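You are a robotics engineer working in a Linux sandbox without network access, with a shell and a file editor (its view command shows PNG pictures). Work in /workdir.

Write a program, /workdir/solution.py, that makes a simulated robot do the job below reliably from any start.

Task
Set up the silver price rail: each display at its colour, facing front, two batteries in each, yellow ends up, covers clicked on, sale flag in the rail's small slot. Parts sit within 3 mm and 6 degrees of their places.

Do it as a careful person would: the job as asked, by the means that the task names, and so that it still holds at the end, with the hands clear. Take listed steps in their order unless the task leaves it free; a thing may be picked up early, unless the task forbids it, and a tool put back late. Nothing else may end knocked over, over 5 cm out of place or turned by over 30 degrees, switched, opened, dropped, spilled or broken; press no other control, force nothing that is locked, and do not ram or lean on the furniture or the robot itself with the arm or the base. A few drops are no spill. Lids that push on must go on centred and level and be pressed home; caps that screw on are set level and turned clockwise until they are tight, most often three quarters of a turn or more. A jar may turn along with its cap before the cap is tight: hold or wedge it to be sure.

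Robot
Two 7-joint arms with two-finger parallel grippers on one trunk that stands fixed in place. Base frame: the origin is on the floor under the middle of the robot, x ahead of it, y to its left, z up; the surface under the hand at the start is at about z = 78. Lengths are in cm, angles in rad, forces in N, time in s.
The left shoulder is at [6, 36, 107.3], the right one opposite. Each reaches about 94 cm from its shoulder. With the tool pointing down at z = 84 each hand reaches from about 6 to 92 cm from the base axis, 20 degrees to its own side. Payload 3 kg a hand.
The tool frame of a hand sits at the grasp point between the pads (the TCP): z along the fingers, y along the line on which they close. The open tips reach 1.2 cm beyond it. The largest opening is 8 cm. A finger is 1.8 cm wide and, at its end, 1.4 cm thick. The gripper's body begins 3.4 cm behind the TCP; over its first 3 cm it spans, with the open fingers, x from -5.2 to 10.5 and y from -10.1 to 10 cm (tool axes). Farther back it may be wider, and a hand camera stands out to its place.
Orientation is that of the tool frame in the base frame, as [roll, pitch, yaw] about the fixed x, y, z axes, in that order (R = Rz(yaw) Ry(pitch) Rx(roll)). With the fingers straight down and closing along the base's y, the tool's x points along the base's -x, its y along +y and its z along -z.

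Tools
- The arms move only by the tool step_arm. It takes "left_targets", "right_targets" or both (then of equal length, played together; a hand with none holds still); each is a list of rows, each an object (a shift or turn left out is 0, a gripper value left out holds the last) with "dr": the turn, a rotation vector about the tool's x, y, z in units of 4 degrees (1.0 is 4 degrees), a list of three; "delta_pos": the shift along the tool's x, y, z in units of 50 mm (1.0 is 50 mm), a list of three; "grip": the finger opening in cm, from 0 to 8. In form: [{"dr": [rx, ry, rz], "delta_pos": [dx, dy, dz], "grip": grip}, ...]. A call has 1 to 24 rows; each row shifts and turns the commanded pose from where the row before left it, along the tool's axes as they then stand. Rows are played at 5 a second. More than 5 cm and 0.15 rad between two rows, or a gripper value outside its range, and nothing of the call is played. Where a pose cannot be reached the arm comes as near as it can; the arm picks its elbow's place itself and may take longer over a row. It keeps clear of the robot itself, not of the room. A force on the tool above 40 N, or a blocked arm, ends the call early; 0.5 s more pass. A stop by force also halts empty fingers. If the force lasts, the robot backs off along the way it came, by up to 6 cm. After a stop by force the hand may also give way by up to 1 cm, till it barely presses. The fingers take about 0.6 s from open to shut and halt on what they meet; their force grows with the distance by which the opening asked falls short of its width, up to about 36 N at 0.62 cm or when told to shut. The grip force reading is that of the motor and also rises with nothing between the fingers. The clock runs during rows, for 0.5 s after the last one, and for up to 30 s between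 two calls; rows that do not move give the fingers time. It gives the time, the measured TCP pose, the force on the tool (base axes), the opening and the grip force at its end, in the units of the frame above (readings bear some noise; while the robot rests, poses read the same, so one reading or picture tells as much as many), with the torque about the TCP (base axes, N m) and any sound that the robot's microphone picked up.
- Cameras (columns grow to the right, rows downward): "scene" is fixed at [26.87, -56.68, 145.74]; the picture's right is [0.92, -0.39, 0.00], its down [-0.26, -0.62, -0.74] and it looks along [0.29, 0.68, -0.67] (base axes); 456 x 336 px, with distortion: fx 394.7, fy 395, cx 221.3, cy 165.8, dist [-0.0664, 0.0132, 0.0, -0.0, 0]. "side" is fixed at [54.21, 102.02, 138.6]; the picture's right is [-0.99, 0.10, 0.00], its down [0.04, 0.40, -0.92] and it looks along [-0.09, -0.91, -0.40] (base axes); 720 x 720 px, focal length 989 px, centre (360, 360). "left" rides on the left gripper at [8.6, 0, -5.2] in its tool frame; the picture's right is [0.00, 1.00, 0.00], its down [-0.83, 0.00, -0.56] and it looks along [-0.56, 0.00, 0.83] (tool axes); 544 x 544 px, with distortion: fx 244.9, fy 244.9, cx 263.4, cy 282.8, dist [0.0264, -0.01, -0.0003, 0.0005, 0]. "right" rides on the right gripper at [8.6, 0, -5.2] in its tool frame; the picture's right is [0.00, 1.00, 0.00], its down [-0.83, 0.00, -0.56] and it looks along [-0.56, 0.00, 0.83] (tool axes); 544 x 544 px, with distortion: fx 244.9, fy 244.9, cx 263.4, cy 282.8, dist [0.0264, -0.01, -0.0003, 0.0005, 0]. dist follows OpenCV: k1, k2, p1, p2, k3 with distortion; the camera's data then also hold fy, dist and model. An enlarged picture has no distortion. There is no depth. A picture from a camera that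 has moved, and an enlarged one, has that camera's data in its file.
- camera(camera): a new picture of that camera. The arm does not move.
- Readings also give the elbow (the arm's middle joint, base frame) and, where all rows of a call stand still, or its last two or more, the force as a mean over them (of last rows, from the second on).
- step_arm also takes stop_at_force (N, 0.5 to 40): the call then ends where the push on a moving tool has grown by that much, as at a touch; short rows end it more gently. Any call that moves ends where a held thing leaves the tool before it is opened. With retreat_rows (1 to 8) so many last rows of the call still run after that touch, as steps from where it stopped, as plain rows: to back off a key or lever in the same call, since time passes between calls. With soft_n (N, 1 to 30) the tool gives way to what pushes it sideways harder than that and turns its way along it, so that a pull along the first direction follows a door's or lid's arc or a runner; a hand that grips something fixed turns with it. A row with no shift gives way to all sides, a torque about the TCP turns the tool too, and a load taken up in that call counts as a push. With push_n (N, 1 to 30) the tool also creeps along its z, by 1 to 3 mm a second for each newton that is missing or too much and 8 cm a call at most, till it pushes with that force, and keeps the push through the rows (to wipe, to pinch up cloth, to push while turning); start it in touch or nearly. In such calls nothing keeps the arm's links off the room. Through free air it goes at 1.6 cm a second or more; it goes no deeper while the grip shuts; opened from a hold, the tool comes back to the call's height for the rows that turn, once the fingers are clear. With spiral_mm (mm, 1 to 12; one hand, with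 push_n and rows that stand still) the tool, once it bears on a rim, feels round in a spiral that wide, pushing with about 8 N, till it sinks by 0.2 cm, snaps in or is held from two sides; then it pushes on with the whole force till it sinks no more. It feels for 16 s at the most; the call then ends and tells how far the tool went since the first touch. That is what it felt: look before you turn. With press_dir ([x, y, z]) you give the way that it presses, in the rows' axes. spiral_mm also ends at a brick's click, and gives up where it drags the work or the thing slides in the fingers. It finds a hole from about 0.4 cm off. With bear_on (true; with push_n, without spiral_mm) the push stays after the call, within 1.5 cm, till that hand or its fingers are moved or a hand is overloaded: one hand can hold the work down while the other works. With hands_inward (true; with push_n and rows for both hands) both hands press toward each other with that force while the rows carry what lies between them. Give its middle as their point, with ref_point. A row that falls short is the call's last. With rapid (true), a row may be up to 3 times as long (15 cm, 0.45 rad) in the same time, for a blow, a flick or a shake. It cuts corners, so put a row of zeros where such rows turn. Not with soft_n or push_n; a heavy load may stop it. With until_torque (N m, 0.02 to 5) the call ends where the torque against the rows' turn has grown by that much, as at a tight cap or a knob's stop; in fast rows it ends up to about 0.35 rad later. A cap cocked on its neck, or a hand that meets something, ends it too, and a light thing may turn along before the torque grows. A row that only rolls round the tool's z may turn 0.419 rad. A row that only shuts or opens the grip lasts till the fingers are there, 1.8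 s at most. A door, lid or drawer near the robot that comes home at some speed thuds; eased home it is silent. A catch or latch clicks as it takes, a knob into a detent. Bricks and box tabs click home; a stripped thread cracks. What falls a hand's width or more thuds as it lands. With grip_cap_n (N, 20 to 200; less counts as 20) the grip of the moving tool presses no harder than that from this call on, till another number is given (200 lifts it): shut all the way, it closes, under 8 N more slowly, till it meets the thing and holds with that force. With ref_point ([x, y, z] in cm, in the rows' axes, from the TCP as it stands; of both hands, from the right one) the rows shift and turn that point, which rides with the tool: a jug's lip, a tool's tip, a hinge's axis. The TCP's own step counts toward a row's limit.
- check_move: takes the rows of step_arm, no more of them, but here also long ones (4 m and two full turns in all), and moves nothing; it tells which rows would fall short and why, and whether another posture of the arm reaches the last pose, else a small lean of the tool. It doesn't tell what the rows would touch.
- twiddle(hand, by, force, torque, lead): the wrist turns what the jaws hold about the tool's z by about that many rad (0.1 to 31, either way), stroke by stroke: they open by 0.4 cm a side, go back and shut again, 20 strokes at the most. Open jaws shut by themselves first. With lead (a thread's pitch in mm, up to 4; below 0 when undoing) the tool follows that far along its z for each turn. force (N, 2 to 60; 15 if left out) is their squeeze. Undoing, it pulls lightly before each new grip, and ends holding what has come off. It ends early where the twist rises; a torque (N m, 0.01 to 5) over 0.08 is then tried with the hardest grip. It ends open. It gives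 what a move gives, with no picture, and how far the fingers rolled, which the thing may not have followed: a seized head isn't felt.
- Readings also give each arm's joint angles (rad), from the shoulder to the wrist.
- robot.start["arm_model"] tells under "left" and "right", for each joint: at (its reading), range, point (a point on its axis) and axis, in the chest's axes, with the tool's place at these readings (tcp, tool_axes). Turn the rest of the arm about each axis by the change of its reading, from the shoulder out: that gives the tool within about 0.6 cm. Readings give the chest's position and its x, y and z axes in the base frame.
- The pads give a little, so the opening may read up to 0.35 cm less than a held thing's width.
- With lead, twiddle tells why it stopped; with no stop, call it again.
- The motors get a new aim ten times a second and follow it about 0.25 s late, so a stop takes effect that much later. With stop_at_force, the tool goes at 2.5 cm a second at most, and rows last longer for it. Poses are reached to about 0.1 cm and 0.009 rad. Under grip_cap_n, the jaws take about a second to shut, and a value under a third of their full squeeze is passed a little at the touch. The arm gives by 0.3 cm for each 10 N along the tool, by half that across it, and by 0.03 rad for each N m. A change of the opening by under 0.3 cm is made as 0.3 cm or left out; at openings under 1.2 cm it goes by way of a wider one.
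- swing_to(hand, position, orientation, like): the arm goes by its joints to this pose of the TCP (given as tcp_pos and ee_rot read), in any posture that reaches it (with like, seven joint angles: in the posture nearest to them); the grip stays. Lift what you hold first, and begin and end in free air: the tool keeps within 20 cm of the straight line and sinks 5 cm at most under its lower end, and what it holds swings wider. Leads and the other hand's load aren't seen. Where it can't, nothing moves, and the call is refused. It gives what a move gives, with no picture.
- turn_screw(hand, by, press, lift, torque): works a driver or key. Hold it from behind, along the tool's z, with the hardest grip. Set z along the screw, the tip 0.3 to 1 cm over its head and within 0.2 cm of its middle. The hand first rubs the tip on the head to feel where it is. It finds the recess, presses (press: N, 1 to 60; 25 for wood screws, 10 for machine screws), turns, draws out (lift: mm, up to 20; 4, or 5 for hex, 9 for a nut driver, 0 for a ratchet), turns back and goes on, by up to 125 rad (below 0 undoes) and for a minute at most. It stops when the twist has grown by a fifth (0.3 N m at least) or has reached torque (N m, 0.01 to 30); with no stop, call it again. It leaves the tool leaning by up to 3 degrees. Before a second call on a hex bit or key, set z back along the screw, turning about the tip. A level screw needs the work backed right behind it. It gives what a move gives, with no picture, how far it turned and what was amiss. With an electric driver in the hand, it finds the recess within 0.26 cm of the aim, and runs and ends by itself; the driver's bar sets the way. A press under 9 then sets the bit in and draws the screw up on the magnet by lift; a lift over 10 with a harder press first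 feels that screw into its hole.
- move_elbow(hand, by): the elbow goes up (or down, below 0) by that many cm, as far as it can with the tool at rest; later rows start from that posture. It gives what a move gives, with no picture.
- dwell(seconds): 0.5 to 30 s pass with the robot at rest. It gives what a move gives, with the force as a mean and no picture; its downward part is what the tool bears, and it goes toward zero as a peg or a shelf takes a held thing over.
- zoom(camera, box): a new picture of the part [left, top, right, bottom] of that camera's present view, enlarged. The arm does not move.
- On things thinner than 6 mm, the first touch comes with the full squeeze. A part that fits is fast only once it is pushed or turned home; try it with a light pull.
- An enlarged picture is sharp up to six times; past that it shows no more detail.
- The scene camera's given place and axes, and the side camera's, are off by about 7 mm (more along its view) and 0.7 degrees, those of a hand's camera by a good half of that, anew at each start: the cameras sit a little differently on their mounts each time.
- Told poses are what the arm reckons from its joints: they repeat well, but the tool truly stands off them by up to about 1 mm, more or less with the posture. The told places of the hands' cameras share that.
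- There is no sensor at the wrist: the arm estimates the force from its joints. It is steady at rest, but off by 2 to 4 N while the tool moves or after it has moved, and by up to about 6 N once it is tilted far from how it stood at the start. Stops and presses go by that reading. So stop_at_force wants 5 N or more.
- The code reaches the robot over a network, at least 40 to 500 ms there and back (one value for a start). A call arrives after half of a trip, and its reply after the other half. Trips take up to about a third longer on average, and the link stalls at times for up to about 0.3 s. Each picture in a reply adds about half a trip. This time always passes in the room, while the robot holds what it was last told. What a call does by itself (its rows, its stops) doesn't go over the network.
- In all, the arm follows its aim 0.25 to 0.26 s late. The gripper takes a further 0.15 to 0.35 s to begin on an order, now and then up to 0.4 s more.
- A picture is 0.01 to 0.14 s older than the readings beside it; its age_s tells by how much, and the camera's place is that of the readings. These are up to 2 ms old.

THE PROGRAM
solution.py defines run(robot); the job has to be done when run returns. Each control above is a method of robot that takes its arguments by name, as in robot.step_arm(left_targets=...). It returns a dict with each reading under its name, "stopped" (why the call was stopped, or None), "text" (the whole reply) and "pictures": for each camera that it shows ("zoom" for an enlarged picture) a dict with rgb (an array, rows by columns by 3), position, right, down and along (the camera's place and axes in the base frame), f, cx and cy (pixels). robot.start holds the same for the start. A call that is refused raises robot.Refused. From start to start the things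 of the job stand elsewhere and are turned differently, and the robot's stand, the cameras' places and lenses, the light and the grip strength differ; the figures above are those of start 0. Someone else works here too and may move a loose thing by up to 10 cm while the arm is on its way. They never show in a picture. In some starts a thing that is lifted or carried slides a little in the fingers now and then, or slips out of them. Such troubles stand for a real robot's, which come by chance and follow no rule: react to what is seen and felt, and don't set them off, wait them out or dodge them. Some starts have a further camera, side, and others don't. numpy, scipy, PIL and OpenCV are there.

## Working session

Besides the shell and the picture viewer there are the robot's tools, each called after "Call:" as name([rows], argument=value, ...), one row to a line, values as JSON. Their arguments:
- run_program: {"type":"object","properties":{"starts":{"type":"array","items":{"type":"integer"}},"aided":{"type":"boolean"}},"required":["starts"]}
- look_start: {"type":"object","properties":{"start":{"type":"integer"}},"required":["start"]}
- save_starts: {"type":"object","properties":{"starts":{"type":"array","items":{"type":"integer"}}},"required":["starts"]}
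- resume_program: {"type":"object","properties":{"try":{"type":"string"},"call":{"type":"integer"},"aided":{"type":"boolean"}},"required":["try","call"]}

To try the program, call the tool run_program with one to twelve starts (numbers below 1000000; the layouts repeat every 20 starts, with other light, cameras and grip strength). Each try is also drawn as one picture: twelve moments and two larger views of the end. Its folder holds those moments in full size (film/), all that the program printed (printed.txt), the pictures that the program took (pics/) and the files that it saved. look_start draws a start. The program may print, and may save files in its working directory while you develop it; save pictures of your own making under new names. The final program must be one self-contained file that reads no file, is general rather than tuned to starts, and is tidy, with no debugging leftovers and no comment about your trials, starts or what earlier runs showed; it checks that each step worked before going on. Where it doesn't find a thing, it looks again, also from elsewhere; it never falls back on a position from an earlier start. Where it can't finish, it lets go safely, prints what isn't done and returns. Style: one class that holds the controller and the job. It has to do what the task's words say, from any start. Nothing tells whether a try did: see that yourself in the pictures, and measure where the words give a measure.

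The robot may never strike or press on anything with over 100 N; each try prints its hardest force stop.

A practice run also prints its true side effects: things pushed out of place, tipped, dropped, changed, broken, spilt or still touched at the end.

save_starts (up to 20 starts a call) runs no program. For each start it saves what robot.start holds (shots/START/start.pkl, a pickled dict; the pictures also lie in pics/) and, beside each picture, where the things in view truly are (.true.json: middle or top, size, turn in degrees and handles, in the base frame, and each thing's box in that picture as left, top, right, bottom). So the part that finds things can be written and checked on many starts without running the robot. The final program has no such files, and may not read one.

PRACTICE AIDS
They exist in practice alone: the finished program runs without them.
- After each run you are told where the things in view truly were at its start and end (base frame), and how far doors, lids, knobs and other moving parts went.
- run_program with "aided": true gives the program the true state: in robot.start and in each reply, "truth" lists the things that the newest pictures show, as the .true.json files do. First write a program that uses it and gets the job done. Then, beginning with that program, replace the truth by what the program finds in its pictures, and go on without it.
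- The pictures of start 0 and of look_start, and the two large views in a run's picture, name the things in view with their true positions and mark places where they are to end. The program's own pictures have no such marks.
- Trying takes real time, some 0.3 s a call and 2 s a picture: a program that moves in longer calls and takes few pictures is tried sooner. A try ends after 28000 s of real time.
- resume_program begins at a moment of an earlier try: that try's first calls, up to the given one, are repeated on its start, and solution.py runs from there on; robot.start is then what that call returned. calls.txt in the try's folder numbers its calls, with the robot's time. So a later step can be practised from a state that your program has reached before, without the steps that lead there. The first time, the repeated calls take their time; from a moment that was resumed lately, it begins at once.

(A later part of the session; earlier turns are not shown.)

```bash
cd /workdir && sed -n '/FIT sale/,$p' runs/018_start0/log.txt | head -60 | cut -c1-210
```

```text
FIT sale flag [ 61.78 -23.48  83.52] call 300
   step 301 l 3 [62.53, 13.34, 102.04] F [-0.1, 1.4, 0.1] w 3.2  
   step 302 l 13 [35.91, 45.95, 109.93] F [-1.2, 1.3, 0.2] w 3.2  
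   step 303 r 13 [61.58, -23.85, 91.49] F [0.0, -0.1, -1.2] w 2.45  
   M160 sale flag  [304] r 0.69 moved [-0.14  0.15  0.   -0.23 -0.27  3.28] err [ 0.04  0.17 -0.08  4.83  2.23  4.  ] 
   step 305 r 1 [61.49, -23.39, 90.69] F [0.9, 0.9, 0.0] w 2.45  
   M161 sale flag  [306] r 0.64 moved [-0.02  0.03 -0.15  0.07 -1.98 -4.64] err [ 0.02  0.21 -0.23  0.2   4.2   4.  ] 
   step 307 r 9 [61.38, -23.45, 86.53] F [0.2, 1.6, 1.7] w 2.45  
   step 308 r 1 [61.59, -23.49, 86.58] F [3.6, 2.0, 1.9] w 0.4  
   step 309 r 6 [61.48, -23.42, 89.04] F [0.0, 0.9, -0.5] w 0.4  
   step 310 r 3 [61.42, -23.46, 99.07] F [0.9, 0.4, 0.4] w 0.4  
   step 311 r 3 [59.65, -13.95, 99.08] F [-0.4, -0.9, -0.1] w 0.4  
   M162 sale flag HELD [312] r 0.76 moved [ 0.26 -0.02  0.16  0.37  2.09 -0.25] err [ 0.09 -0.12 -0.29  0.43  1.82  0.  ] [ 0.26 -0.02  3.36]
   M163 rail  [312] r 0.70 moved [-0.01  0.16 -0.05  0.45 -1.44 -0.18] err [-0.03  0.11 -0.2  -0.15  1.    0.  ] 
   step 313 r 1 [62.55, -13.94, 99.36] F [-0.2, 0.6, 1.1] w 0.4  
   step 314 r 2 [62.49, -13.74, 92.98] F [-0.9, -0.2, 2.0] w 0.4  
   step 315 r 2 [62.49, -13.79, 92.15] F [0.8, 0.2, 3.0] w 0.4  
   M164 sale flag HELD [316] r 0.68 moved [ 0.04  0.02  0.13 -0.14  1.43  0.34] err [ 0.02 -0.14 -0.44  0.11  1.48  2.  ] [0.3  0.01 3.48]
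   M165 rail  [312, 316] r 0.71 moved [ 0.    0.06 -0.01  0.33 -0.46  0.14] err [-0.03  0.17 -0.2  -0.01  0.77  0.  ] 
   step 317 r 2 [62.49, -13.92, 91.33] F [-0.9, -0.3, 2.0] w 0.4  
   M166 sale flag HELD [318] r 0.73 moved [-0.14  0.05  0.33 -0.69  1.21  0.4 ] err [ 0.03  0.03 -0.77 -0.34  1.64  4.  ] [0.16 0.05 3.82]
   M167 rail  [312, 318] r 0.70 moved [-0.   -0.01  0.02 -0.01 -0.1  -0.02] err [-0.03  0.16 -0.18 -0.03  0.7   0.  ] 
   step 319 r 1 [62.5, -14.08, 91.66] F [-1.1, -0.3, 1.1] w 0.4  
   M168 sale flag HELD [320] r 0.79 moved [-0.04  0.01  0.42 -0.01  1.42 -0.03] err [ 0.02  0.13 -1.17 -0.83  1.46  5.  ] [0.11 0.06 4.23]
   M169 rail  [312, 320] r 0.71 moved [-0.   -0.01  0.02 -0.    0.01 -0.03] err [-0.04  0.16 -0.17 -0.05  0.7   0.  ] 
   step 321 r 5 [62.51, -14.14, 90.82] F [-0.6, -0.1, 1.1] w 0.4 stopped in row 4 (right hand): the force on the tool changed by as muc 
   M170 sale flag HELD [322] r 0.75 moved [ 0.05  0.    0.28 -0.07  0.17  0.11] err [ 0.02  0.13 -1.41 -0.97  1.7   5.  ] [0.17 0.06 4.51]
   step 323 r 1 [62.44, -14.08, 91.33] F [0.3, 0.7, -0.5] w 0.4  
   step 324 r 3 [62.54, -14.23, 92.31] F [-0.9, 1.9, -1.2] w 0.4  
   M171 sale flag HELD [325] r 0.72 moved [-0.06 -0.02  0.14  0.31 -0.56 -0.17] err [-0.03  0.17 -1.6  -0.84  0.94  7.  ] [0.11 0.05 4.65]
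   M172 rail  [312, 325] r 0.71 moved [-0.   -0.    0.    0.01 -0.   -0.02] err [-0.04  0.16 -0.17 -0.07  0.7   0.  ] 
   step 326 r 1 [62.52, -14.34, 92.54] F [-1.8, 2.7, -1.3] w 0.4  
   M173 sale flag HELD [327] r 0.80 moved [ 0.04  0.01  0.26 -0.14  0.25 -0.02] err [ 0.03  0.17 -1.86 -0.3   0.42  6.  ] [0.15 0.05 4.91]
   M174 rail  [312, 327] r 0.71 moved [ 0.01  0.02 -0.01  0.14 -0.13  0.07] err [-0.03  0.17 -0.18 -0.    0.76  0.  ] 
   step 328 r 1 [62.48, -14.3, 92.76] F [-2.3, 3.0, -1.1] w 0.4  
   M175 sale flag HELD [329] r 0.77 moved [-0.01 -0.03  0.62  0.52  0.35 -0.22] err [ 0.07  0.27 -2.44 -0.63  0.25  6.  ] [0.14 0.03 5.52]
   M176 rail  [312, 329] r 0.72 moved [ 0.01 -0.    0.   -0.08 -0.16 -0.02] err [-0.02  0.17 -0.18 -0.02  0.64  0.  ] 
   step 330 r 4 [62.43, -14.31, 90.78] F [0.4, 3.0, 2.7] w 0.4  
   M177 sale flag HELD [331] r 0.80 moved [ 0.1  -0.03 -0.05 -0.02 -0.07 -0.14] err [ 0.09  0.2  -2.39 -0.48  0.24  6.  ] [0.23 0.   5.47]
   step 332 r 1 [62.42, -14.34, 90.77] F [0.5, 3.1, 2.6] w 1.4  
   step 333 r 1 [62.43, -14.39, 93.17] F [-0.2, 2.2, 0.2] w 1.4  
   M178 sale flag  [334] r 0.31 FAIL 
   step 335 r 1 [62.43, -14.38, 93.17] F [-0.4, 3.0, -0.2] w 2.4  
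   step 336 r 13 [66.21, -13.91, 101.83] F [1.6, 1.0, 0.2] w 2.4  
   step 338 r 5 [57.97, -16.53, 101.58] F [1.4, 1.1, 1.0] w 2.4  
   M179 sale flag  [337, 339] r 0.33 FAIL 
   M180 sale flag  [337, 339] r 0.29 FAIL 
   M181 sale flag  [337, 339] r 0.30 FAIL 
   M182 sale flag  [337, 339] r 0.32 FAIL 
   M183 sale flag  [337, 339] r 0.31 FAIL 
   M184 sale flag  [337, 339] r 0.25 FAIL 
   step 340 r 8 [62.79, -12.38, 102.07] F [-0.5, -0.3, 1.2] w 2.4  
   step 342 r 15 [61.72, -13.71, 102.15] F [0.7, 1.7, 0.8] w 2.4  
   M185 sale flag  [341, 343] r 0.47 FAIL 
   M186 sale flag  [341, 343] r 0.50 FAIL 
   M187 sale flag  [341, 343] r 0.48 FAIL 
   M188 sale flag  [341, 343] r 0.53 moved [-0.05 -0.04  0.2  -0.31 -1.15  0.98] err [ -0.13  -1.25   2.59  -1.57   1.35 102.  ] 
   step 344 r 16 [62.39, -19.71, 93.55] F [0.4, 1.9, 0.6] w 2.4  
   M189 sale flag  [345] r 0.62 moved [ 0.06 -0.6  -0.04  1.06  0.66  0.54] err [ -0.07  -1.84   2.55  -1.03   0.96 102.  ] 
   step 346 r 1 [62.36, -20.44, 92.85] F [1.3, 2.0, -0.1] w 2.4  
```

```bash
cd /workdir; wc dev/src/*.py dev/wrap.py dev/off.py; cat dev/mk.sh; cat dev/src/a_head.py
```

```text
  288  1718 12369 dev/src/a_head.py
  202   963  9310 dev/src/b_ctl.py
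  196  1440 11992 dev/src/c_vis.py
  304  1601 14736 dev/src/d_job.py
   52   246  3567 dev/wrap.py
   22    70  1414 dev/off.py
 1064  6038 53388 total
#!/bin/bash
# mk.sh [dev] : builds solution.py from dev/src (with the dev wrapper if asked)
cd /workdir/dev; cat src/*.py > ../solution.py; [ "$1" = dev ] && cat wrap.py >> ../solution.py; python3 -m py_compile ../solution.py; rm -rf ../__pycache__
"""Set up the price rail: displays, batteries, covers and the sale flag.

Lengths are in cm, angles in rad, forces in N, hues in degrees. A pose is a 4 x 4 matrix in the
base frame. A thing's own frame sits at its middle: x toward its back, y along it, z up.

Things are found and measured by laying their shapes (edges and painted spots) over the pictures
of the hand cameras.
"""
from itertools import product
from types import SimpleNamespace

import cv2
import numpy as np
from numpy.linalg import inv, norm
from scipy.optimize import least_squares
from scipy.spatial.transform import Rotation

AXES = np.eye(3)
X, Y, Z = AXES
DOWN = np.diag([-1.0, 1.0, -1.0])
SIDES = {"left": 1, "right": -1}
SHOULDERS = {hand: np.array([6.0, 36.0 * side]) for hand, side in SIDES.items()}
REACH = 80.0
TABLE_HEIGHT = 78.0
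FINGERTIP = 1.2

POCKETS = (-7.5, 2.5, 12.5)
SLOT = -15.0
BORES = (-2.0, 2.0)
YELLOW, RED, BLUE = 46.0, 0.0, 205.0

ACROSS = (-np.pi / 2, np.pi / 2)
ALL_ROUND = tuple(np.arange(8) * np.pi / 4)

# How far a pose may be off, as shifts and turns: along the base's axes, or the tool's for a held part.
STANDING = (0.4, 0.4, 0.15, 0.03, 0.03, 0.06)
MEASURED = (0.1, 0.1, 0.08, 0.015, 0.015, 0.01)
HELD = (0.3, 0.1, 0.5, 0.02, 0.08, 0.02)

# Views of the left hand (the right one's mirror them): shift from the middle, yaw, pitch, distance.
SURVEY = (((0, 0), 0.4, -0.1, 34), ((-2, 13), 0, 0.4, 28), ((0, -12), 0, -0.3, 26),
          ((-3, -10), -0.8, 0.1, 24), ((4, 4), -1.57, 0, 21))
# Where a part that meets the rim is tried next, across and along its seat.
RETRIES = ((0, 0), (0, 0), (0.06, 0), (-0.06, 0), (0, 0.09), (0, -0.09), (0.11, 0.06), (-0.11, -0.06),
           (0.11, -0.12), (-0.11, 0.12))

EDGE, CONTOUR, OWN, VIVID, PLAIN, PALE, DARK = range(7)
SAMPLE = np.dtype([("point", "f4", 3), ("along", "f4", 3), ("faces", "f4", (2, 3)),
                   ("rounding", "f4"), ("look", "i4")])


def frame(position=(0, 0, 0), turn=(0, 0, 0)):
    """Pose from a position and a rotation vector; also for stacks of them."""
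    rotation = Rotation.from_rotvec(turn).as_matrix()
    pose = np.zeros(rotation.shape[:-2] + (4, 4))
    pose[..., :3, :3], pose[..., :3, 3], pose[..., 3, 3] = rotation, position, 1
    return pose


def place(pose):
    return pose[..., :3, 3]


def apply(pose, points):
    return np.asarray(points) @ pose[:3, :3].T + place(pose)


def nudged(pose, step, axes=AXES):
    """The pose shifted by step[:3] and turned about its own origin by step[3:], along axes."""
    step = np.asarray(step, float)
    moved = frame(turn=step[..., 3:] @ axes.T) @ pose
    moved[..., :3, 3] = place(pose) + step[..., :3] @ axes.T
    return moved


def raised(pose, height):
    return frame(Z * height) @ pose


def offset(start, end, axes=AXES):
    """The step that nudges one pose into another."""
    turn = Rotation.from_matrix(end[:3, :3] @ start[:3, :3].T).as_rotvec()
    return np.r_[(place(end) - place(start)) @ axes, turn @ axes]


def heading(pose):
    return np.arctan2(-pose[0, 1], pose[1, 1])


def levelled(pose):
    return frame(place(pose), Z * heading(pose))


def tool_pose(position, angles):
    """Pose of a tool whose yaw, pitch and roll are counted from pointing straight down."""
    pose = frame(position)
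    pose[:3, :3] = Rotation.from_euler("ZYX", angles).as_matrix() @ DOWN
    return pose


def tool_angles(pose):
    return Rotation.from_matrix(pose[:3, :3] @ DOWN).as_euler("ZYX")


def unit(vectors):
    return vectors / np.maximum(norm(vectors, axis=-1, keepdims=True), 1e-9)


def ramp(value, low, high):
    return np.clip((value - low) / (high - low), 0, 1)


def corners(pose, size):
    return apply(pose, np.array(list(product((-0.5, 0.5), repeat=3))) * size)


def gap_between(box, other):
    """A lower bound on the distance of two boxes (pose, size); below 0 where they overlap."""
    axes = np.hstack([box[0][:3, :3], other[0][:3, :3]]).T
    extent = sum(abs(axes @ pose[:3, :3]) @ size / 2 for pose, size in (box, other))
    return np.max(abs(axes @ (place(box[0]) - place(other[0]))) - extent)


def first_hit(eye, rays, boxes):
    """How many ray lengths lie between the eye and the nearest of the boxes."""
    nearest = np.full(len(rays), np.inf)
    for pose, size in boxes:
        start, way = apply(inv(pose), eye), rays @ pose[:3, :3] + 1e-9
        low, high = (-size / 2 - start) / way, (size / 2 - start) / way
        enter, leave = np.minimum(low, high).max(1), np.maximum(low, high).min(1)
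        nearest = np.where((enter < leave) & (enter > 0), np.minimum(nearest, enter), nearest)
    return nearest


def samples(points, along, face, other_face, look, rounding=0.0):
    """Points of a shape with their direction, the faces that meet there and what they look like."""
    made = np.zeros(len(points), SAMPLE)
    made["point"], made["along"], made["look"], made["rounding"] = points, along, look, rounding
    made["faces"][:, 0], made["faces"][:, 1] = face, other_face
    return made


def spaced(length, step):
    count = max(1, round(length / step))
    return ((np.arange(count) + 0.5) / count - 0.5)[:, None] * length


def block(middle, size, rounding=0.0, step=0.4):
    """The twelve edges of a box."""
    edges = []
    for axis, first, second in product(range(3), (-1, 1), (-1, 1)):
        face, other = first * AXES[axis - 1], second * AXES[axis - 2]
        centre = middle + (face + other) * (np.array(size) / 2 - rounding * (1 - 0.5 ** 0.5))
        points = centre + spaced(size[axis] - 2 * rounding, step) * AXES[axis]
        edges.append(samples(points, AXES[axis], face, other, EDGE, rounding))
    return np.concatenate(edges)


def outline(middle, size, face, step=0.4):
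    """The border of a rectangle on a face."""
    first, second = np.flatnonzero(size)
    return np.concatenate([
        samples(middle + sign * AXES[across] * size[across] / 2 + spaced(size[along], step) * AXES[along],
                AXES[along], face, face, EDGE)
        for (along, across), sign in product(((first, second), (second, first)), (-1, 1))])


def painted(middle, size, face, look, step=0.9):
    """Spots all over a rectangle on a face."""
    grid = product(*(spaced(length, step)[:, 0] for length in size))
    return samples(np.add(middle, list(grid)), X, face, face, look)


def walls(middle, size, look, step=0.9):
    """Spots on the four upright faces of a box."""
    return np.concatenate([painted(middle + face * size / 2, size * (1 - abs(face)), face, look, step)
                           for face in (X, -X, Y, -Y)])


def spokes(count, shift=0.0):
    angles = (np.arange(count) + shift) * 2 * np.pi / count
    return np.c_[np.cos(angles), np.sin(angles), np.zeros(count)]


def ring(middle, diameter, face=None, look=EDGE, wall=False, count=16):
    """A level circle that lies on a face, on the wall of a rod, or between the two."""
    out = spokes(count)
    face = out if face is None else face
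    return samples(middle + out * diameter / 2, np.cross(Z, out), face, out if wall else face, look)


def rod(heights, diameter, count=16):
    """The lines of an upright rod; of these the two that bound it in a picture show."""
    return np.concatenate([samples(Z * height + spokes(count) * diameter / 2, Z, spokes(count, -0.5),
                                   spokes(count, 0.5), CONTOUR) for height in heights])


def shape(name, size, solids, parts, **handling):
    every = np.random.default_rng(0).permutation(np.concatenate(parts))
    return SimpleNamespace(name=name, size=np.array(size, float), edges=every[every["look"] <= CONTOUR],
                           spots=every[every["look"] > CONTOUR],
                           solids=[(frame(middle), np.array(extent, float)) for middle, extent in solids],
                           **handling)


def board_shape():
    slab, rack = ((0, 0, -0.9), (20.5, 48.4, 1.4)), ((-4.75, -17, 0.7), (8.6, 12.4, 1.8))
    return shape("parts board", (20.5, 48.4, 3.2), [slab, rack], [
        block(*slab, step=1.0), block(*rack, step=0.7),
        painted((-2.5, 6.5, -0.2), (14, 34, 0), Z, OWN, 3), painted((5, -20.5, -0.2), (9, 6, 0), Z, OWN, 2),
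        painted((-4.75, -17, 1.6), (8, 12, 0), Z, PALE, 2)])


def rail_shape():
    body = ((0, 0, 0), (5, 36, 3))
    parts = [block(*body, step=0.7), outline((0, SLOT, 1.5), (0.46, 2.07, 0), Z, 0.3),
             painted((1.8, 0, 1.5), (0.5, 36, 0), Z, PLAIN, 3), painted((-1.5, -15, 1.5), (1, 5, 0), Z, PLAIN)]
    for y in POCKETS:
        parts += [outline((0, y, 1.5), (2.28, 8.48, 0), Z, 0.6), outline((-1.85, y, 1.5), (0.9, 8, 0), Z, 0.5),
                  painted((-1.85, y, 1.5), (0.5, 7.6, 0), Z, VIVID, 0.7),
                  painted((-1.85, y + 4.9, 1.5), (0.5, 1, 0), Z, PLAIN, 0.4)]
    return shape("rail", body[1], [body], parts)


def display_shape():
    body, neck = ((0, 0, -0.3), (2.2, 8.4, 6.2)), ((0, 0, 3.1), (1.68, 7.86, 0.6))
    parts = [block(*body, rounding=0.1), block(*neck), outline((-1.1, 0, 0.38), (0, 7.26, 3.85), -X),
             painted((-1.1, 0, 0.38), (0, 6.6, 3.2), -X, PLAIN), painted((-1.1, 0, -2), (0, 8, 0.5), -X, OWN),
             painted((1.1, 0, 0.2), (0, 8, 4.6), X, OWN), painted((0, 0, 3.4), (1.2, 7.4, 0), Z, DARK, 0.7),
             painted((0, 0, -3.4), (1.8, 8, 0), -Z, OWN)]
    for sign, bore in zip((-1, 1), BORES):
        parts += [ring((0, bore, 3.4), 1.12, Z, count=20),
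                  painted((0, 4.2 * sign, 0.2), (1.8, 0, 4.6), Y * sign, OWN, 0.8),
                  painted((0.97 * sign, 0, 2.8), (0.1, 8, 0), Z, OWN)]
    return shape("display", (2.2, 8.4, 6.8), [body, neck], parts, entry=1.4,
                 depths=(2.1, 1.5, 1.0, 0.8), shifts=(0,), spins=ACROSS, turns=(0,))


def battery_shape():
    width, top, band = 1.05, 2.08, 0.58
    parts = [rod(np.arange(-2, 2, 0.25), width), ring(Z * (top - 0.03), width - 0.04, Z, wall=True, count=24),
             ring(Z * band, width, count=24), ring(Z * -2.22, width, -Z, wall=True, count=24),
             ring(Z * 2.22, 0.42, Z, count=8), ring(Z * top, 0.72, Z, OWN, count=8)]
    parts += [ring(Z * height, width, look=OWN, count=8) for height in (0.85, 1.3, 1.75)]
    parts += [ring(Z * height, width, look=DARK, count=8) for height in (0.25, -0.4, -1.5)]
    return shape("battery", (width, width, 4.44), [((0, 0, -0.07), (0.8, 0.8, 4.3))], parts, entry=3.4,
                 depths=(0.9,), shifts=(0,), spins=ALL_ROUND, turns=ALL_ROUND)


def cover_shape():
    body = ((0, 0, 0), np.array((2.2, 8.4, 2.0)))
    return shape("cover", body[1], [body], [
        block(*body, rounding=0.15, step=0.3), outline(-Z, (1.76, 7.96, 0), -Z, 0.3),
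        painted(Z, (2.2, 8.4, 0), Z, PALE, 0.7), walls(*body, PLAIN)],
        entry=1.6, depths=(0.5, 0.25), shifts=(0, -1, 1, -2, 2), spins=ACROSS, turns=(0, np.pi))


def flag_shape():
    stem, head = ((0, 0, -1.65), (0.38, 2.0, 7.5)), ((0, 0, 3.75), (0.4, 5.2, 3.3))
    parts = [block(*stem), block(*head), painted(Z * 5.4, (0.1, 5, 0), Z, OWN, 0.5)]
    for face in (X, -X):
        parts += [painted(face * 0.19 - Z, (0, 1.8, 6), face, OWN),
                  painted(face * 0.2 + Z * 2.45, (0, 5, 0.3), face, OWN, 0.6),
                  painted(face * 0.2 + Z * 5.05, (0, 5, 0.3), face, OWN, 0.6)]
    for face in (Y, -Y):
        parts += [painted(face - Z, (0.1, 0, 6), face, OWN), painted(face * 2.6 + Z * 3.75, (0.1, 0, 3), face, OWN)]
    return shape("sale flag", (0.4, 5.2, 10.8), [stem, head], parts, entry=2.0,
                 depths=(2.2, 1.5), shifts=(0,), spins=ACROSS, turns=(0, np.pi))


BOARD, RAIL, DISPLAY = board_shape(), rail_shape(), display_shape()
BATTERY, COVER, FLAG = battery_shape(), cover_shape(), flag_shape()


def new_thing(shape, hue):
    """A thing in the room; once fitted it has a host and a seat, its pose in the host's frame."""
    return SimpleNamespace(shape=shape, hue=hue, pose=np.eye(4), host=None, seat=None, in_tool=None)


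def hand_boxes(tool, opening, body_reach):
    """The fingers and the gripper's body, which ends at body_reach on the camera's side."""
    boxes = [(((body_reach - 5.2) / 2, 0, -6.4), (body_reach + 5.2, 20.2, 6))]
    for sign in (-1, 1):
        boxes += [((0, sign * (opening / 2 + 0.72), 0.1), (1.8, 1.44, 2.2)),
                  ((0, sign * (opening / 2 + 1.6), -2.2), (2.2, 3.0, 2.4))]
    return [(tool @ frame(middle), np.array(size)) for middle, size in boxes]
```

```bash
cd /workdir; cat dev/src/b_ctl.py dev/src/c_vis.py
```

```text
class RailSetter:
    """Drives the arms and the cameras, and does the job with them."""

    def __init__(self, robot):
        self.robot = robot
        self.random = np.random.default_rng(0)
        self.things = []
        self.hand = None
        self.held = None
        self.reply = robot.start
        self.tools = {hand: self.reading(hand) for hand in SIDES}
        self.mounts = {hand: [] for hand in SIDES}
        self.camera_errors = {hand: np.eye(4) for hand in SIDES}
        self.whites = {}
        self.lenses = {}
        self.rail = None
        self.board = None

    # ---- arms

    @property
    def tool(self):
        return self.tools[self.hand]

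    @property
    def opening(self):
        return self.reply[self.hand + "_width"]

    def reading(self, hand):
        turn = Rotation.from_euler("xyz", self.reply[hand + "_ee_rot"]).as_rotvec()
        return frame(self.reply[hand + "_tcp_pos"], turn)

    def set_tool(self, hand, pose):
        self.tools[hand] = pose
        if self.held and hand == self.hand:
            self.held.pose = pose @ self.held.in_tool

    def play(self, rows, **options):
        """Plays rows with the working hand; tells whether they ran to their end."""
        for first in range(0, len(rows), 24):
            self.reply = self.robot.step_arm(**{self.hand + "_targets": rows[first:first + 24]}, **options)
            self.set_tool(self.hand, self.reading(self.hand))
            if self.reply["stopped"]:
                return False
        return True

    def move(self, goal, stride=4.0, grip=None, **options):
        """Takes the tool straight to a pose."""
        start, angles = self.tool, tool_angles(self.tool)
        shift, turn = place(goal) - place(start), tool_angles(goal) - angles
        count = int(max(norm(shift) / stride, norm(turn) / 0.13)) + 1
        path = [tool_pose(place(start) + shift * part, angles + turn * part) for part in np.linspace(0, 1, count + 1)]
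        rows = []
        for before, after in zip(path, path[1:]):
            step = offset(before, after, before[:3, :3])
            rows.append({"delta_pos": (step[:3] / 5).tolist(), "dr": (np.degrees(step[3:]) / 4).tolist()})
        if grip is not None:
            rows[0]["grip"] = float(grip)
        return self.play(rows, **options)

    def feel(self, goal, force=7.0):
        """Moves slowly and stops at a touch."""
        return self.move(goal, stride=0.5, stop_at_force=force)

    def grip(self, opening):
        self.play([{"grip": float(opening)}])

    def clear_height(self):
        """The height of the tool at which it and its load pass over everything."""
        tops = [self.top(thing) for thing in self.things if thing is not self.held]
        hang = FINGERTIP
        if self.held:
            hang = max(hang, place(self.tool)[2] - corners(self.held.pose, self.held.shape.size)[:, 2].min())
        return max(tops + [TABLE_HEIGHT + 11]) + hang + 1.2

    def rise(self):
        climb = self.clear_height() - place(self.tool)[2]
        return climb < 0.3 or self.move(raised(self.tool, climb))

    def travel(self, goal, grip=None):
        """Goes up, then across to a pose, or to above it where it lies low."""
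        goal = raised(goal, max(0.0, self.clear_height() - place(goal)[2]))
        if not (self.rise() and self.move(goal, grip=grip)):
            return False
        return norm(place(goal) - place(self.tool)) < 0.8 or self.move(goal)

    def park(self, hand):
        self.hand = hand
        goal = tool_pose((36, 46 * SIDES[hand], 110), (0, 0, 0))
        if norm(place(goal) - place(self.tool)) > 3:
            self.move(raised(self.tool, max(0.0, 102 - place(self.tool)[2])))
            self.move(goal)

    def use(self, hand):
        """Makes a hand the working one, with the other out of its way."""
        if hand != self.hand:
            self.park("left" if hand == "right" else "right")
            self.hand = hand

    # ---- things

    def set_pose(self, thing, pose):
        """Moves a thing along with what sits in it."""
        for other in self.things:
            if other.host is thing:
                self.set_pose(other, pose @ inv(thing.pose) @ other.pose)
        thing.pose = pose
        if thing is self.held:
            thing.in_tool = inv(self.tool) @ pose

    @staticmethod
    def top(thing):
        return corners(thing.pose, thing.shape.size)[:, 2].max()

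    @staticmethod
    def solids(thing, pose=None):
        return [((thing.pose if pose is None else pose) @ middle, size) for middle, size in thing.shape.solids]

    def obstacles(self, but):
        return [box for thing in self.things if thing is not but for box in self.solids(thing)]

    # ---- pictures

    def make_view(self, hand, picture):
        """A picture without distortion and colour cast, with its camera and its edges."""
        told = frame(picture["position"], Rotation.from_matrix(
            np.array([picture["right"], picture["down"], picture["along"]]).T).as_rotvec())
        lens = np.array([[picture["f"], 0, picture["cx"] - 0.5],
                         [0, picture.get("fy", picture["f"]), picture["cy"] - 0.5], [0, 0, 1]])
        image = np.asarray(picture["rgb"], np.float32)
        if picture.get("dist") is not None:
            maps = cv2.initUndistortRectifyMap(lens, np.array(picture["dist"], float), None, lens,
                                               image.shape[1::-1], cv2.CV_32FC1)
            image = cv2.remap(image, *maps, cv2.INTER_CUBIC, borderMode=cv2.BORDER_REPLICATE)
        if hand not in self.whites:
            self.whites[hand], self.lenses[hand] = self.white_of(image), lens
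        image = cv2.GaussianBlur(np.maximum(image, 0) / self.whites[hand], (0, 0), 0.8)

        self.mounts[hand].append(offset(np.eye(4), inv(self.reading(hand)) @ told))
        self.set_tool(hand, told @ inv(self.mount(hand)))
        screens = hand_boxes(self.tools[hand], self.reply[hand + "_width"], body_reach=3.2)
        load = self.held if hand == self.hand else None
        gap, normal = self.edge_maps(image)
        return SimpleNamespace(hand=hand, told=told, lens=lens, image=image, gap=gap, normal=normal,
                               hsv=cv2.split(cv2.cvtColor(image, cv2.COLOR_RGB2HSV)), screens=screens,
                               load=load, load_boxes=self.solids(load) if load else [])

    @staticmethod
    def white_of(image):
        """The colour of the light grey things in a wide picture."""
        pixels = image[::4, ::4].reshape(-1, 3) + 1
        pixels = pixels[pixels.min(1) > 0.6 * pixels.max(1)]
        light = pixels[pixels.sum(1) > np.percentile(pixels.sum(1), 60)]
        return np.median(light, axis=0)

    @staticmethod
    def edge_maps(image):
        """For each pixel, the distance to the nearest edge and that edge's normal."""
        contrast = cv2.GaussianBlur(np.log(image + 0.25), (0, 0), 0.6)
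        slopes = np.stack([cv2.Sobel(contrast, cv2.CV_32F, 1, 0), cv2.Sobel(contrast, cv2.CV_32F, 0, 1)], -1) / 8
        strongest = (slopes ** 2).sum(-1).argmax(-1)
        slope = np.take_along_axis(slopes, strongest[..., None, None], 2)[:, :, 0]
        low = max(0.009, 2.5 * float(np.median(norm(slope, axis=-1))))
        scaled = (slope * 10000).astype(np.int16)
        edges = cv2.Canny(scaled[..., 0].copy(), scaled[..., 1].copy(), low * 10000, low * 18000, L2gradient=True)
        edges[0, 0] = 255
        gap, nearest = cv2.distanceTransformWithLabels(255 - edges, cv2.DIST_L2, 5, labelType=cv2.DIST_LABEL_PIXEL)
        return gap, unit(slope[edges > 0])[nearest - 1]

    def mount(self, hand):
        """The told camera in the tool's frame, as the mean of all readings."""
        return nudged(np.eye(4), np.mean(self.mounts[hand], axis=0))

    def camera(self, view):
        return view.told @ self.camera_errors[view.hand]

    def look(self, *boxes):
        """A picture from the working hand, enlarged on the boxes (pose, size) where there are any."""
        if boxes:
            points = np.vstack([corners(pose, size + 1.6) for pose, size in boxes])
            camera = self.tool @ self.mount(self.hand) @ self.camera_errors[self.hand]
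            pixels = np.clip(self.project(camera, self.lenses[self.hand], points)[0], 0, 543)
            low, high = pixels.min(0), pixels.max(0)
            span = int(max(120, *(high - low)))
            if span < 450:
                left, top = np.clip((low + high - span) / 2, 0, 544 - span).astype(int).tolist()
                reply = self.robot.zoom(camera=self.hand, box=[left, top, left + span, top + span])
                return self.make_view(self.hand, reply["pictures"]["zoom"])
        return self.make_view(self.hand, self.robot.camera(camera=self.hand)["pictures"][self.hand])

    def look_from(self, target, yaw, pitch, distance):
        """A wide picture of a point from a given side."""
        tool = tool_pose((0, 0, 0), (yaw, pitch, 0))
        sight = apply(self.mount(self.hand), unit(np.array([0, -0.2, 1])) * distance)
        self.travel(frame(target - apply(tool, sight)) @ tool)
        return self.look()

    @staticmethod
    def project(camera, lens, points):
        seen = apply(inv(camera), points) @ lens.T
        return seen[:, :2] / np.maximum(seen[:, 2:], 0.5), seen[:, 2]

    # ---- laying shapes over pictures

    def screens(self, view, thing):
        """The boxes that may hide a thing in a view."""
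        others = [other for other in self.things if other is not thing and other is not view.load]
        boxes = view.screens + [box for other in others for box in self.solids(other)]
        return boxes + (view.load_boxes if view.load is not thing else [])

    def scorer(self, thing, views):
        """A function that rates poses of a thing by how well they explain the views, from 0 to 1."""
        layers = []
        for view in views:
            camera, (rows, columns) = self.camera(view), view.gap.shape
            grid = np.stack(np.meshgrid(np.arange(2, columns + 2, 4), np.arange(2, rows + 2, 4), 1), -1)
            rays = grid.reshape(-1, 3) @ inv(view.lens).T @ camera[:3, :3].T
            free = first_hit(place(camera), rays, self.screens(view, thing)).reshape(grid.shape[:2]) + 0.5
            free[[0, -1]] = free[:, [0, -1]] = 0
            hue, saturation, value = view.hsv
            vivid = ramp(saturation, 0.3, 0.5)
            own = vivid * np.exp(-(((hue - (thing.hue or 0) + 180) % 360 - 180) / 18) ** 2)
            looks = np.stack([own, vivid, 1 - vivid, (1 - vivid) * ramp(value, 0.45, 0.85), ramp(value, 0.8, 0.45)])
            layers.append((view, inv(camera), free, looks))

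        def score(poses, blur, count=None):
            """Edges count up to about blur cm from where they should be; count limits the samples."""
            chunks = np.array_split(poses, len(poses) // 4000 + 1)
            return np.concatenate([np.mean([self.rate(thing.shape, chunk, blur, count, *layer) for layer in layers], 0)
                                   for chunk in chunks])
        return score

    @staticmethod
    def rate(shape, poses, blur, count, view, to_camera, free, looks):
        local = (to_camera @ poses)[:, :3].astype(np.float32)
        eyes = -np.einsum("mij,mi->mj", local[:, :, :3], local[:, :, 3])
        matrix = view.lens.astype(np.float32) @ local
        total = 0
        for group in (shape.edges[:count], shape.spots[:count]):
            first, second = (eyes @ faces.T > (group["point"] * faces).sum(1) for faces in group["faces"].swapaxes(0, 1))
            facing = np.where(group["look"] == CONTOUR, first ^ second, first | second)
            x, y, depth = (matrix[:, :, :3] @ group["point"].T + matrix[:, :, 3:]).swapaxes(0, 1)
            x, y = x / np.maximum(depth, 0.5), y / np.maximum(depth, 0.5)
            column = np.clip(x + 0.5, 0, view.gap.shape[1] - 1).astype(int)
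            row = np.clip(y + 0.5, 0, view.gap.shape[0] - 1).astype(int)
            seen = facing & (depth > 1) & (depth < free[row // 4, column // 4])
            if group["look"][0] > CONTOUR:
                fits = looks[group["look"] - OWN, row, column]
            else:
                dx, dy, dz = (matrix[:, :, :3] @ group["along"].T).swapaxes(0, 1)
                dx, dy = dx - x * dz, dy - y * dz
                normal = view.normal[row, column]
                across = (dx * normal[..., 0] + dy * normal[..., 1]) ** 2 / (dx ** 2 + dy ** 2 + 1e-6)
                width = (blur * float(view.lens[0, 0]) / np.maximum(depth, 1)) ** 2 + 2
                fits = np.exp(-view.gap[row, column] ** 2 / (2 * width) - 6 * across)
            weight = seen + 0.15 * (facing & ~seen)
            total += ((fits * seen + 0.3 * (weight - seen)).sum(1) + 0.3) / (weight.sum(1) + 1) / 2
        return total

    def climb(self, score, pose, spread, axes=AXES):
        """The best rated pose within about spread of the given one."""
        spread, steps = np.array(spread), np.zeros((1, 6))
        for scale, count in ((1, 1500), (0.5, 500), (0.3, 400), (0.18, 300), (0.1, 300), (0.05, 200)):
            parents = steps[self.random.integers(len(steps), size=count)]
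            steps = np.vstack([steps, parents + self.random.normal(size=(count, 6)) * spread * scale])
            rating = score(nudged(pose, steps, axes), blur=max(0.04, 0.4 * scale * spread[:3].max()), count=200)
            rating -= 0.002 * ((steps / spread) ** 2).sum(1)
            steps = steps[np.argsort(-rating)[:max(3, int(30 * scale))]]
        return nudged(pose, steps[0], axes)

    def match(self, thing, pose, view, window):
        """Pairs the edge points of a thing that are in sight with the edges found near them."""
        camera, edges = self.camera(view), thing.shape.edges
        eye = apply(inv(pose), place(camera))
        first, second = np.einsum("nfi,ni->fn", edges["faces"], eye - edges["point"]) > 0
        crest = unit(edges["faces"].sum(1))
        rim = unit(np.cross(edges["along"], edges["point"] - eye))
        rim *= np.sign((rim * crest).sum(1))[:, None]
        points = edges["point"] + (edges["rounding"] * (first ^ second))[:, None] * (rim - crest)

        world = apply(pose, points)
        pixels, depth = self.project(camera, view.lens, world)
        boxes = [(middle, size - 0.05) for middle, size in self.screens(view, thing)]
        boxes += [(middle, size - 0.16) for middle, size in self.solids(thing, pose)]
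        seen = np.where(edges["look"] == CONTOUR, first ^ second, first | second) & (depth > 2)
        seen &= ((pixels > 10) & (pixels < np.array(view.gap.shape[::-1]) - 10)).all(1)
        seen &= first_hit(place(camera), world - place(camera), boxes) > 1
        if not seen.any():
            return None
        points, pixels, scale = points[seen], pixels[seen], view.lens[0, 0] / depth[seen]
        along = unit(self.project(camera, view.lens, apply(pose, points + 0.01 * edges["along"][seen]))[0] - pixels)
        normal = along[:, ::-1] * (-1, 1)

        steps = np.arange(-16, 16.1, 0.5)
        line = pixels[:, None] + steps[:, None] * normal[:, None]
        profile = np.mean([cv2.remap(view.image, (line + shift * along[:, None]).astype(np.float32), None,
                                     cv2.INTER_LINEAR, borderMode=cv2.BORDER_REPLICATE) for shift in range(-2, 3)], 0)
        slope = norm(profile[:, 2:] - profile[:, :-2], axis=-1)
        before, slope, after, steps = slope[:, :-2], slope[:, 1:-1], slope[:, 2:], steps[2:-2]
        contrast = slope / (norm(profile[:, 2:-2], axis=-1) + 0.4)
        near = np.exp(-0.5 * (steps / np.maximum(window * scale, 1.2)[:, None]) ** 2)
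        merit = np.sqrt(np.minimum(contrast, 0.1)) * near * (slope >= before) * (slope > after) * (contrast > 0.008)
        best = np.arange(len(points)), merit.argmax(1)
        fine = 0.25 * (before - after)[best] / np.minimum((before + after - 2 * slope)[best], -1e-9)
        found = (merit[best] > 0) & (near[best] > 0.1)
        weight = ramp(contrast[best], 0, 0.03) / np.hypot(0.5, 0.025 * scale)
        return SimpleNamespace(camera=camera, lens=view.lens, points=points[found],
                               normal=(normal * weight[:, None])[found],
                               pixels=(pixels + (steps[best[1]] + fine)[:, None] * normal)[found])

    def refine(self, thing, pose, views, spread, axes=AXES):
        """Fits a pose to the edges near it; the thing's last pose counts as known to within spread."""
        def misfit(step):
            tried = nudged(pose, step, axes)
            parts = [2 * offset(thing.pose, tried, axes) / spread]
            for pair in pairs:
                pixels, _ = self.project(pair.camera, pair.lens, apply(tried, pair.points))
                miss = ((pixels - pair.pixels) * pair.normal).sum(1)
                parts.append(np.sign(miss) * np.sqrt(np.log1p(miss ** 2)))
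            return np.concatenate(parts)

        for window in (0.1, 0.06, 0.04):
            pairs = list(filter(None, (self.match(thing, pose, view, window) for view in views)))
            pose = nudged(pose, least_squares(misfit, np.zeros(6), x_scale="jac", max_nfev=20).x, axes)
        return pose

    def measure(self, thing, views, spread, axes=AXES):
        """The pose of a thing that is within about spread of its last one, or None if it isn't there."""
        score, spread = self.scorer(thing, views), np.array(spread)
        pose = self.refine(thing, self.climb(score, thing.pose, spread, axes), views, spread, axes)
        self.rating = score(pose[None], blur=0.06)[0]
        return pose if self.rating > 0.5 else None

    def locate(self, thing, views, spread, axes=AXES):
        pose = self.measure(thing, views, spread, axes)
        if pose is not None:
            self.set_pose(thing, pose)
        return pose is not None

    def calibrate(self, landmarks, views):
        """Finds how the hand cameras sit on their mounts, from things that all views must agree on."""
        sightings = [(index, view, self.measure(thing, [view], np.repeat((0.7, 0.015), 3)))
                     for index, thing in enumerate(landmarks) for view in views]
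        sightings = [(index, view, inv(self.camera(view)) @ pose) for index, view, pose in sightings if pose is not None]

        def state(steps):
            errors = dict(zip(SIDES, nudged(np.eye(4), steps[:2])))
            return errors, [nudged(thing.pose, step) for thing, step in zip(landmarks, steps[2:])]

        def misfit(steps):
            steps = steps.reshape(-1, 6)
            errors, poses = state(steps)
            parts = [offset(poses[index], view.told @ errors[view.hand] @ seen) / np.repeat((0.06, 0.004), 3)
                     for index, view, seen in sightings]
            parts += [offset(levelled(pose), pose)[3:5] / 0.002 for pose in poses]
            return np.concatenate(parts + list(steps[:2] / np.repeat((0.5, 0.008), 3)))

        result = least_squares(misfit, np.zeros(6 * len(landmarks) + 12), loss="soft_l1", x_scale="jac")
        self.camera_errors, poses = state(result.x.reshape(-1, 6))
        for thing, pose in zip(landmarks, poses):
            self.set_pose(thing, levelled(pose))
        return all(len({id(view) for _, view, _ in sightings if view.hand == hand}) >= 3 for hand in SIDES)

    def candidates(self, thing, views, middle, extent, count):
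        """The likeliest poses of a thing that stands anywhere in a region, best first."""
        score, size, seeds = self.scorer(thing, views), thing.shape.size, 150000
        poses = frame(middle + self.random.uniform(-1, 1, (seeds, 3)) * extent + Z * size[2] / 2,
                      self.random.uniform(-np.pi, np.pi, (seeds, 1)) * Z)
        poses = poses[np.argsort(-self.scorer(thing, views[:2])(poses, blur=0.7, count=20))[:6000]]
        poses = poses[np.argsort(-score(poses, blur=0.5, count=100))[:600]]
        best = []
        while len(poses) and len(best) < count:
            best.append(self.climb(score, poses[0], (0.7, 0.7, 0.5, 0.002, 0.002, min(0.3, 1 / size[1]))))
            poses = poses[norm(place(poses) - place(poses[0]), axis=1) > 2.5]
        return sorted(best, key=lambda pose: -score(pose[None], blur=0.1)[0])

    def confirm(self, thing, pose, views):
        """Takes a candidate pose for a thing if the views bear it out and no twin of it is there."""
        twins = [other for other in self.things if other.shape is thing.shape and other is not thing]
        if any(norm(place(pose) - place(other.pose)) < 1.5 for other in twins):
            return False
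        last = thing.pose
        self.set_pose(thing, pose)
        if self.locate(thing, views, (0.15, 0.15, 0.15, 0.02, 0.02, min(0.06, 0.2 / thing.shape.size[1]))):
            return True
        self.set_pose(thing, last)
        return False

    def discover(self, shape, hue, views, middle, extent, wanted=1):
        """Adds up to so many new things of one kind from a region, and returns them."""
        found = []
        for pose in self.candidates(new_thing(shape, hue), views, middle, extent, 2 * wanted + 4):
            thing = new_thing(shape, hue)
            if len(found) < wanted and self.confirm(thing, pose, views):
                found.append(thing)
                self.things.append(thing)
        return found
```

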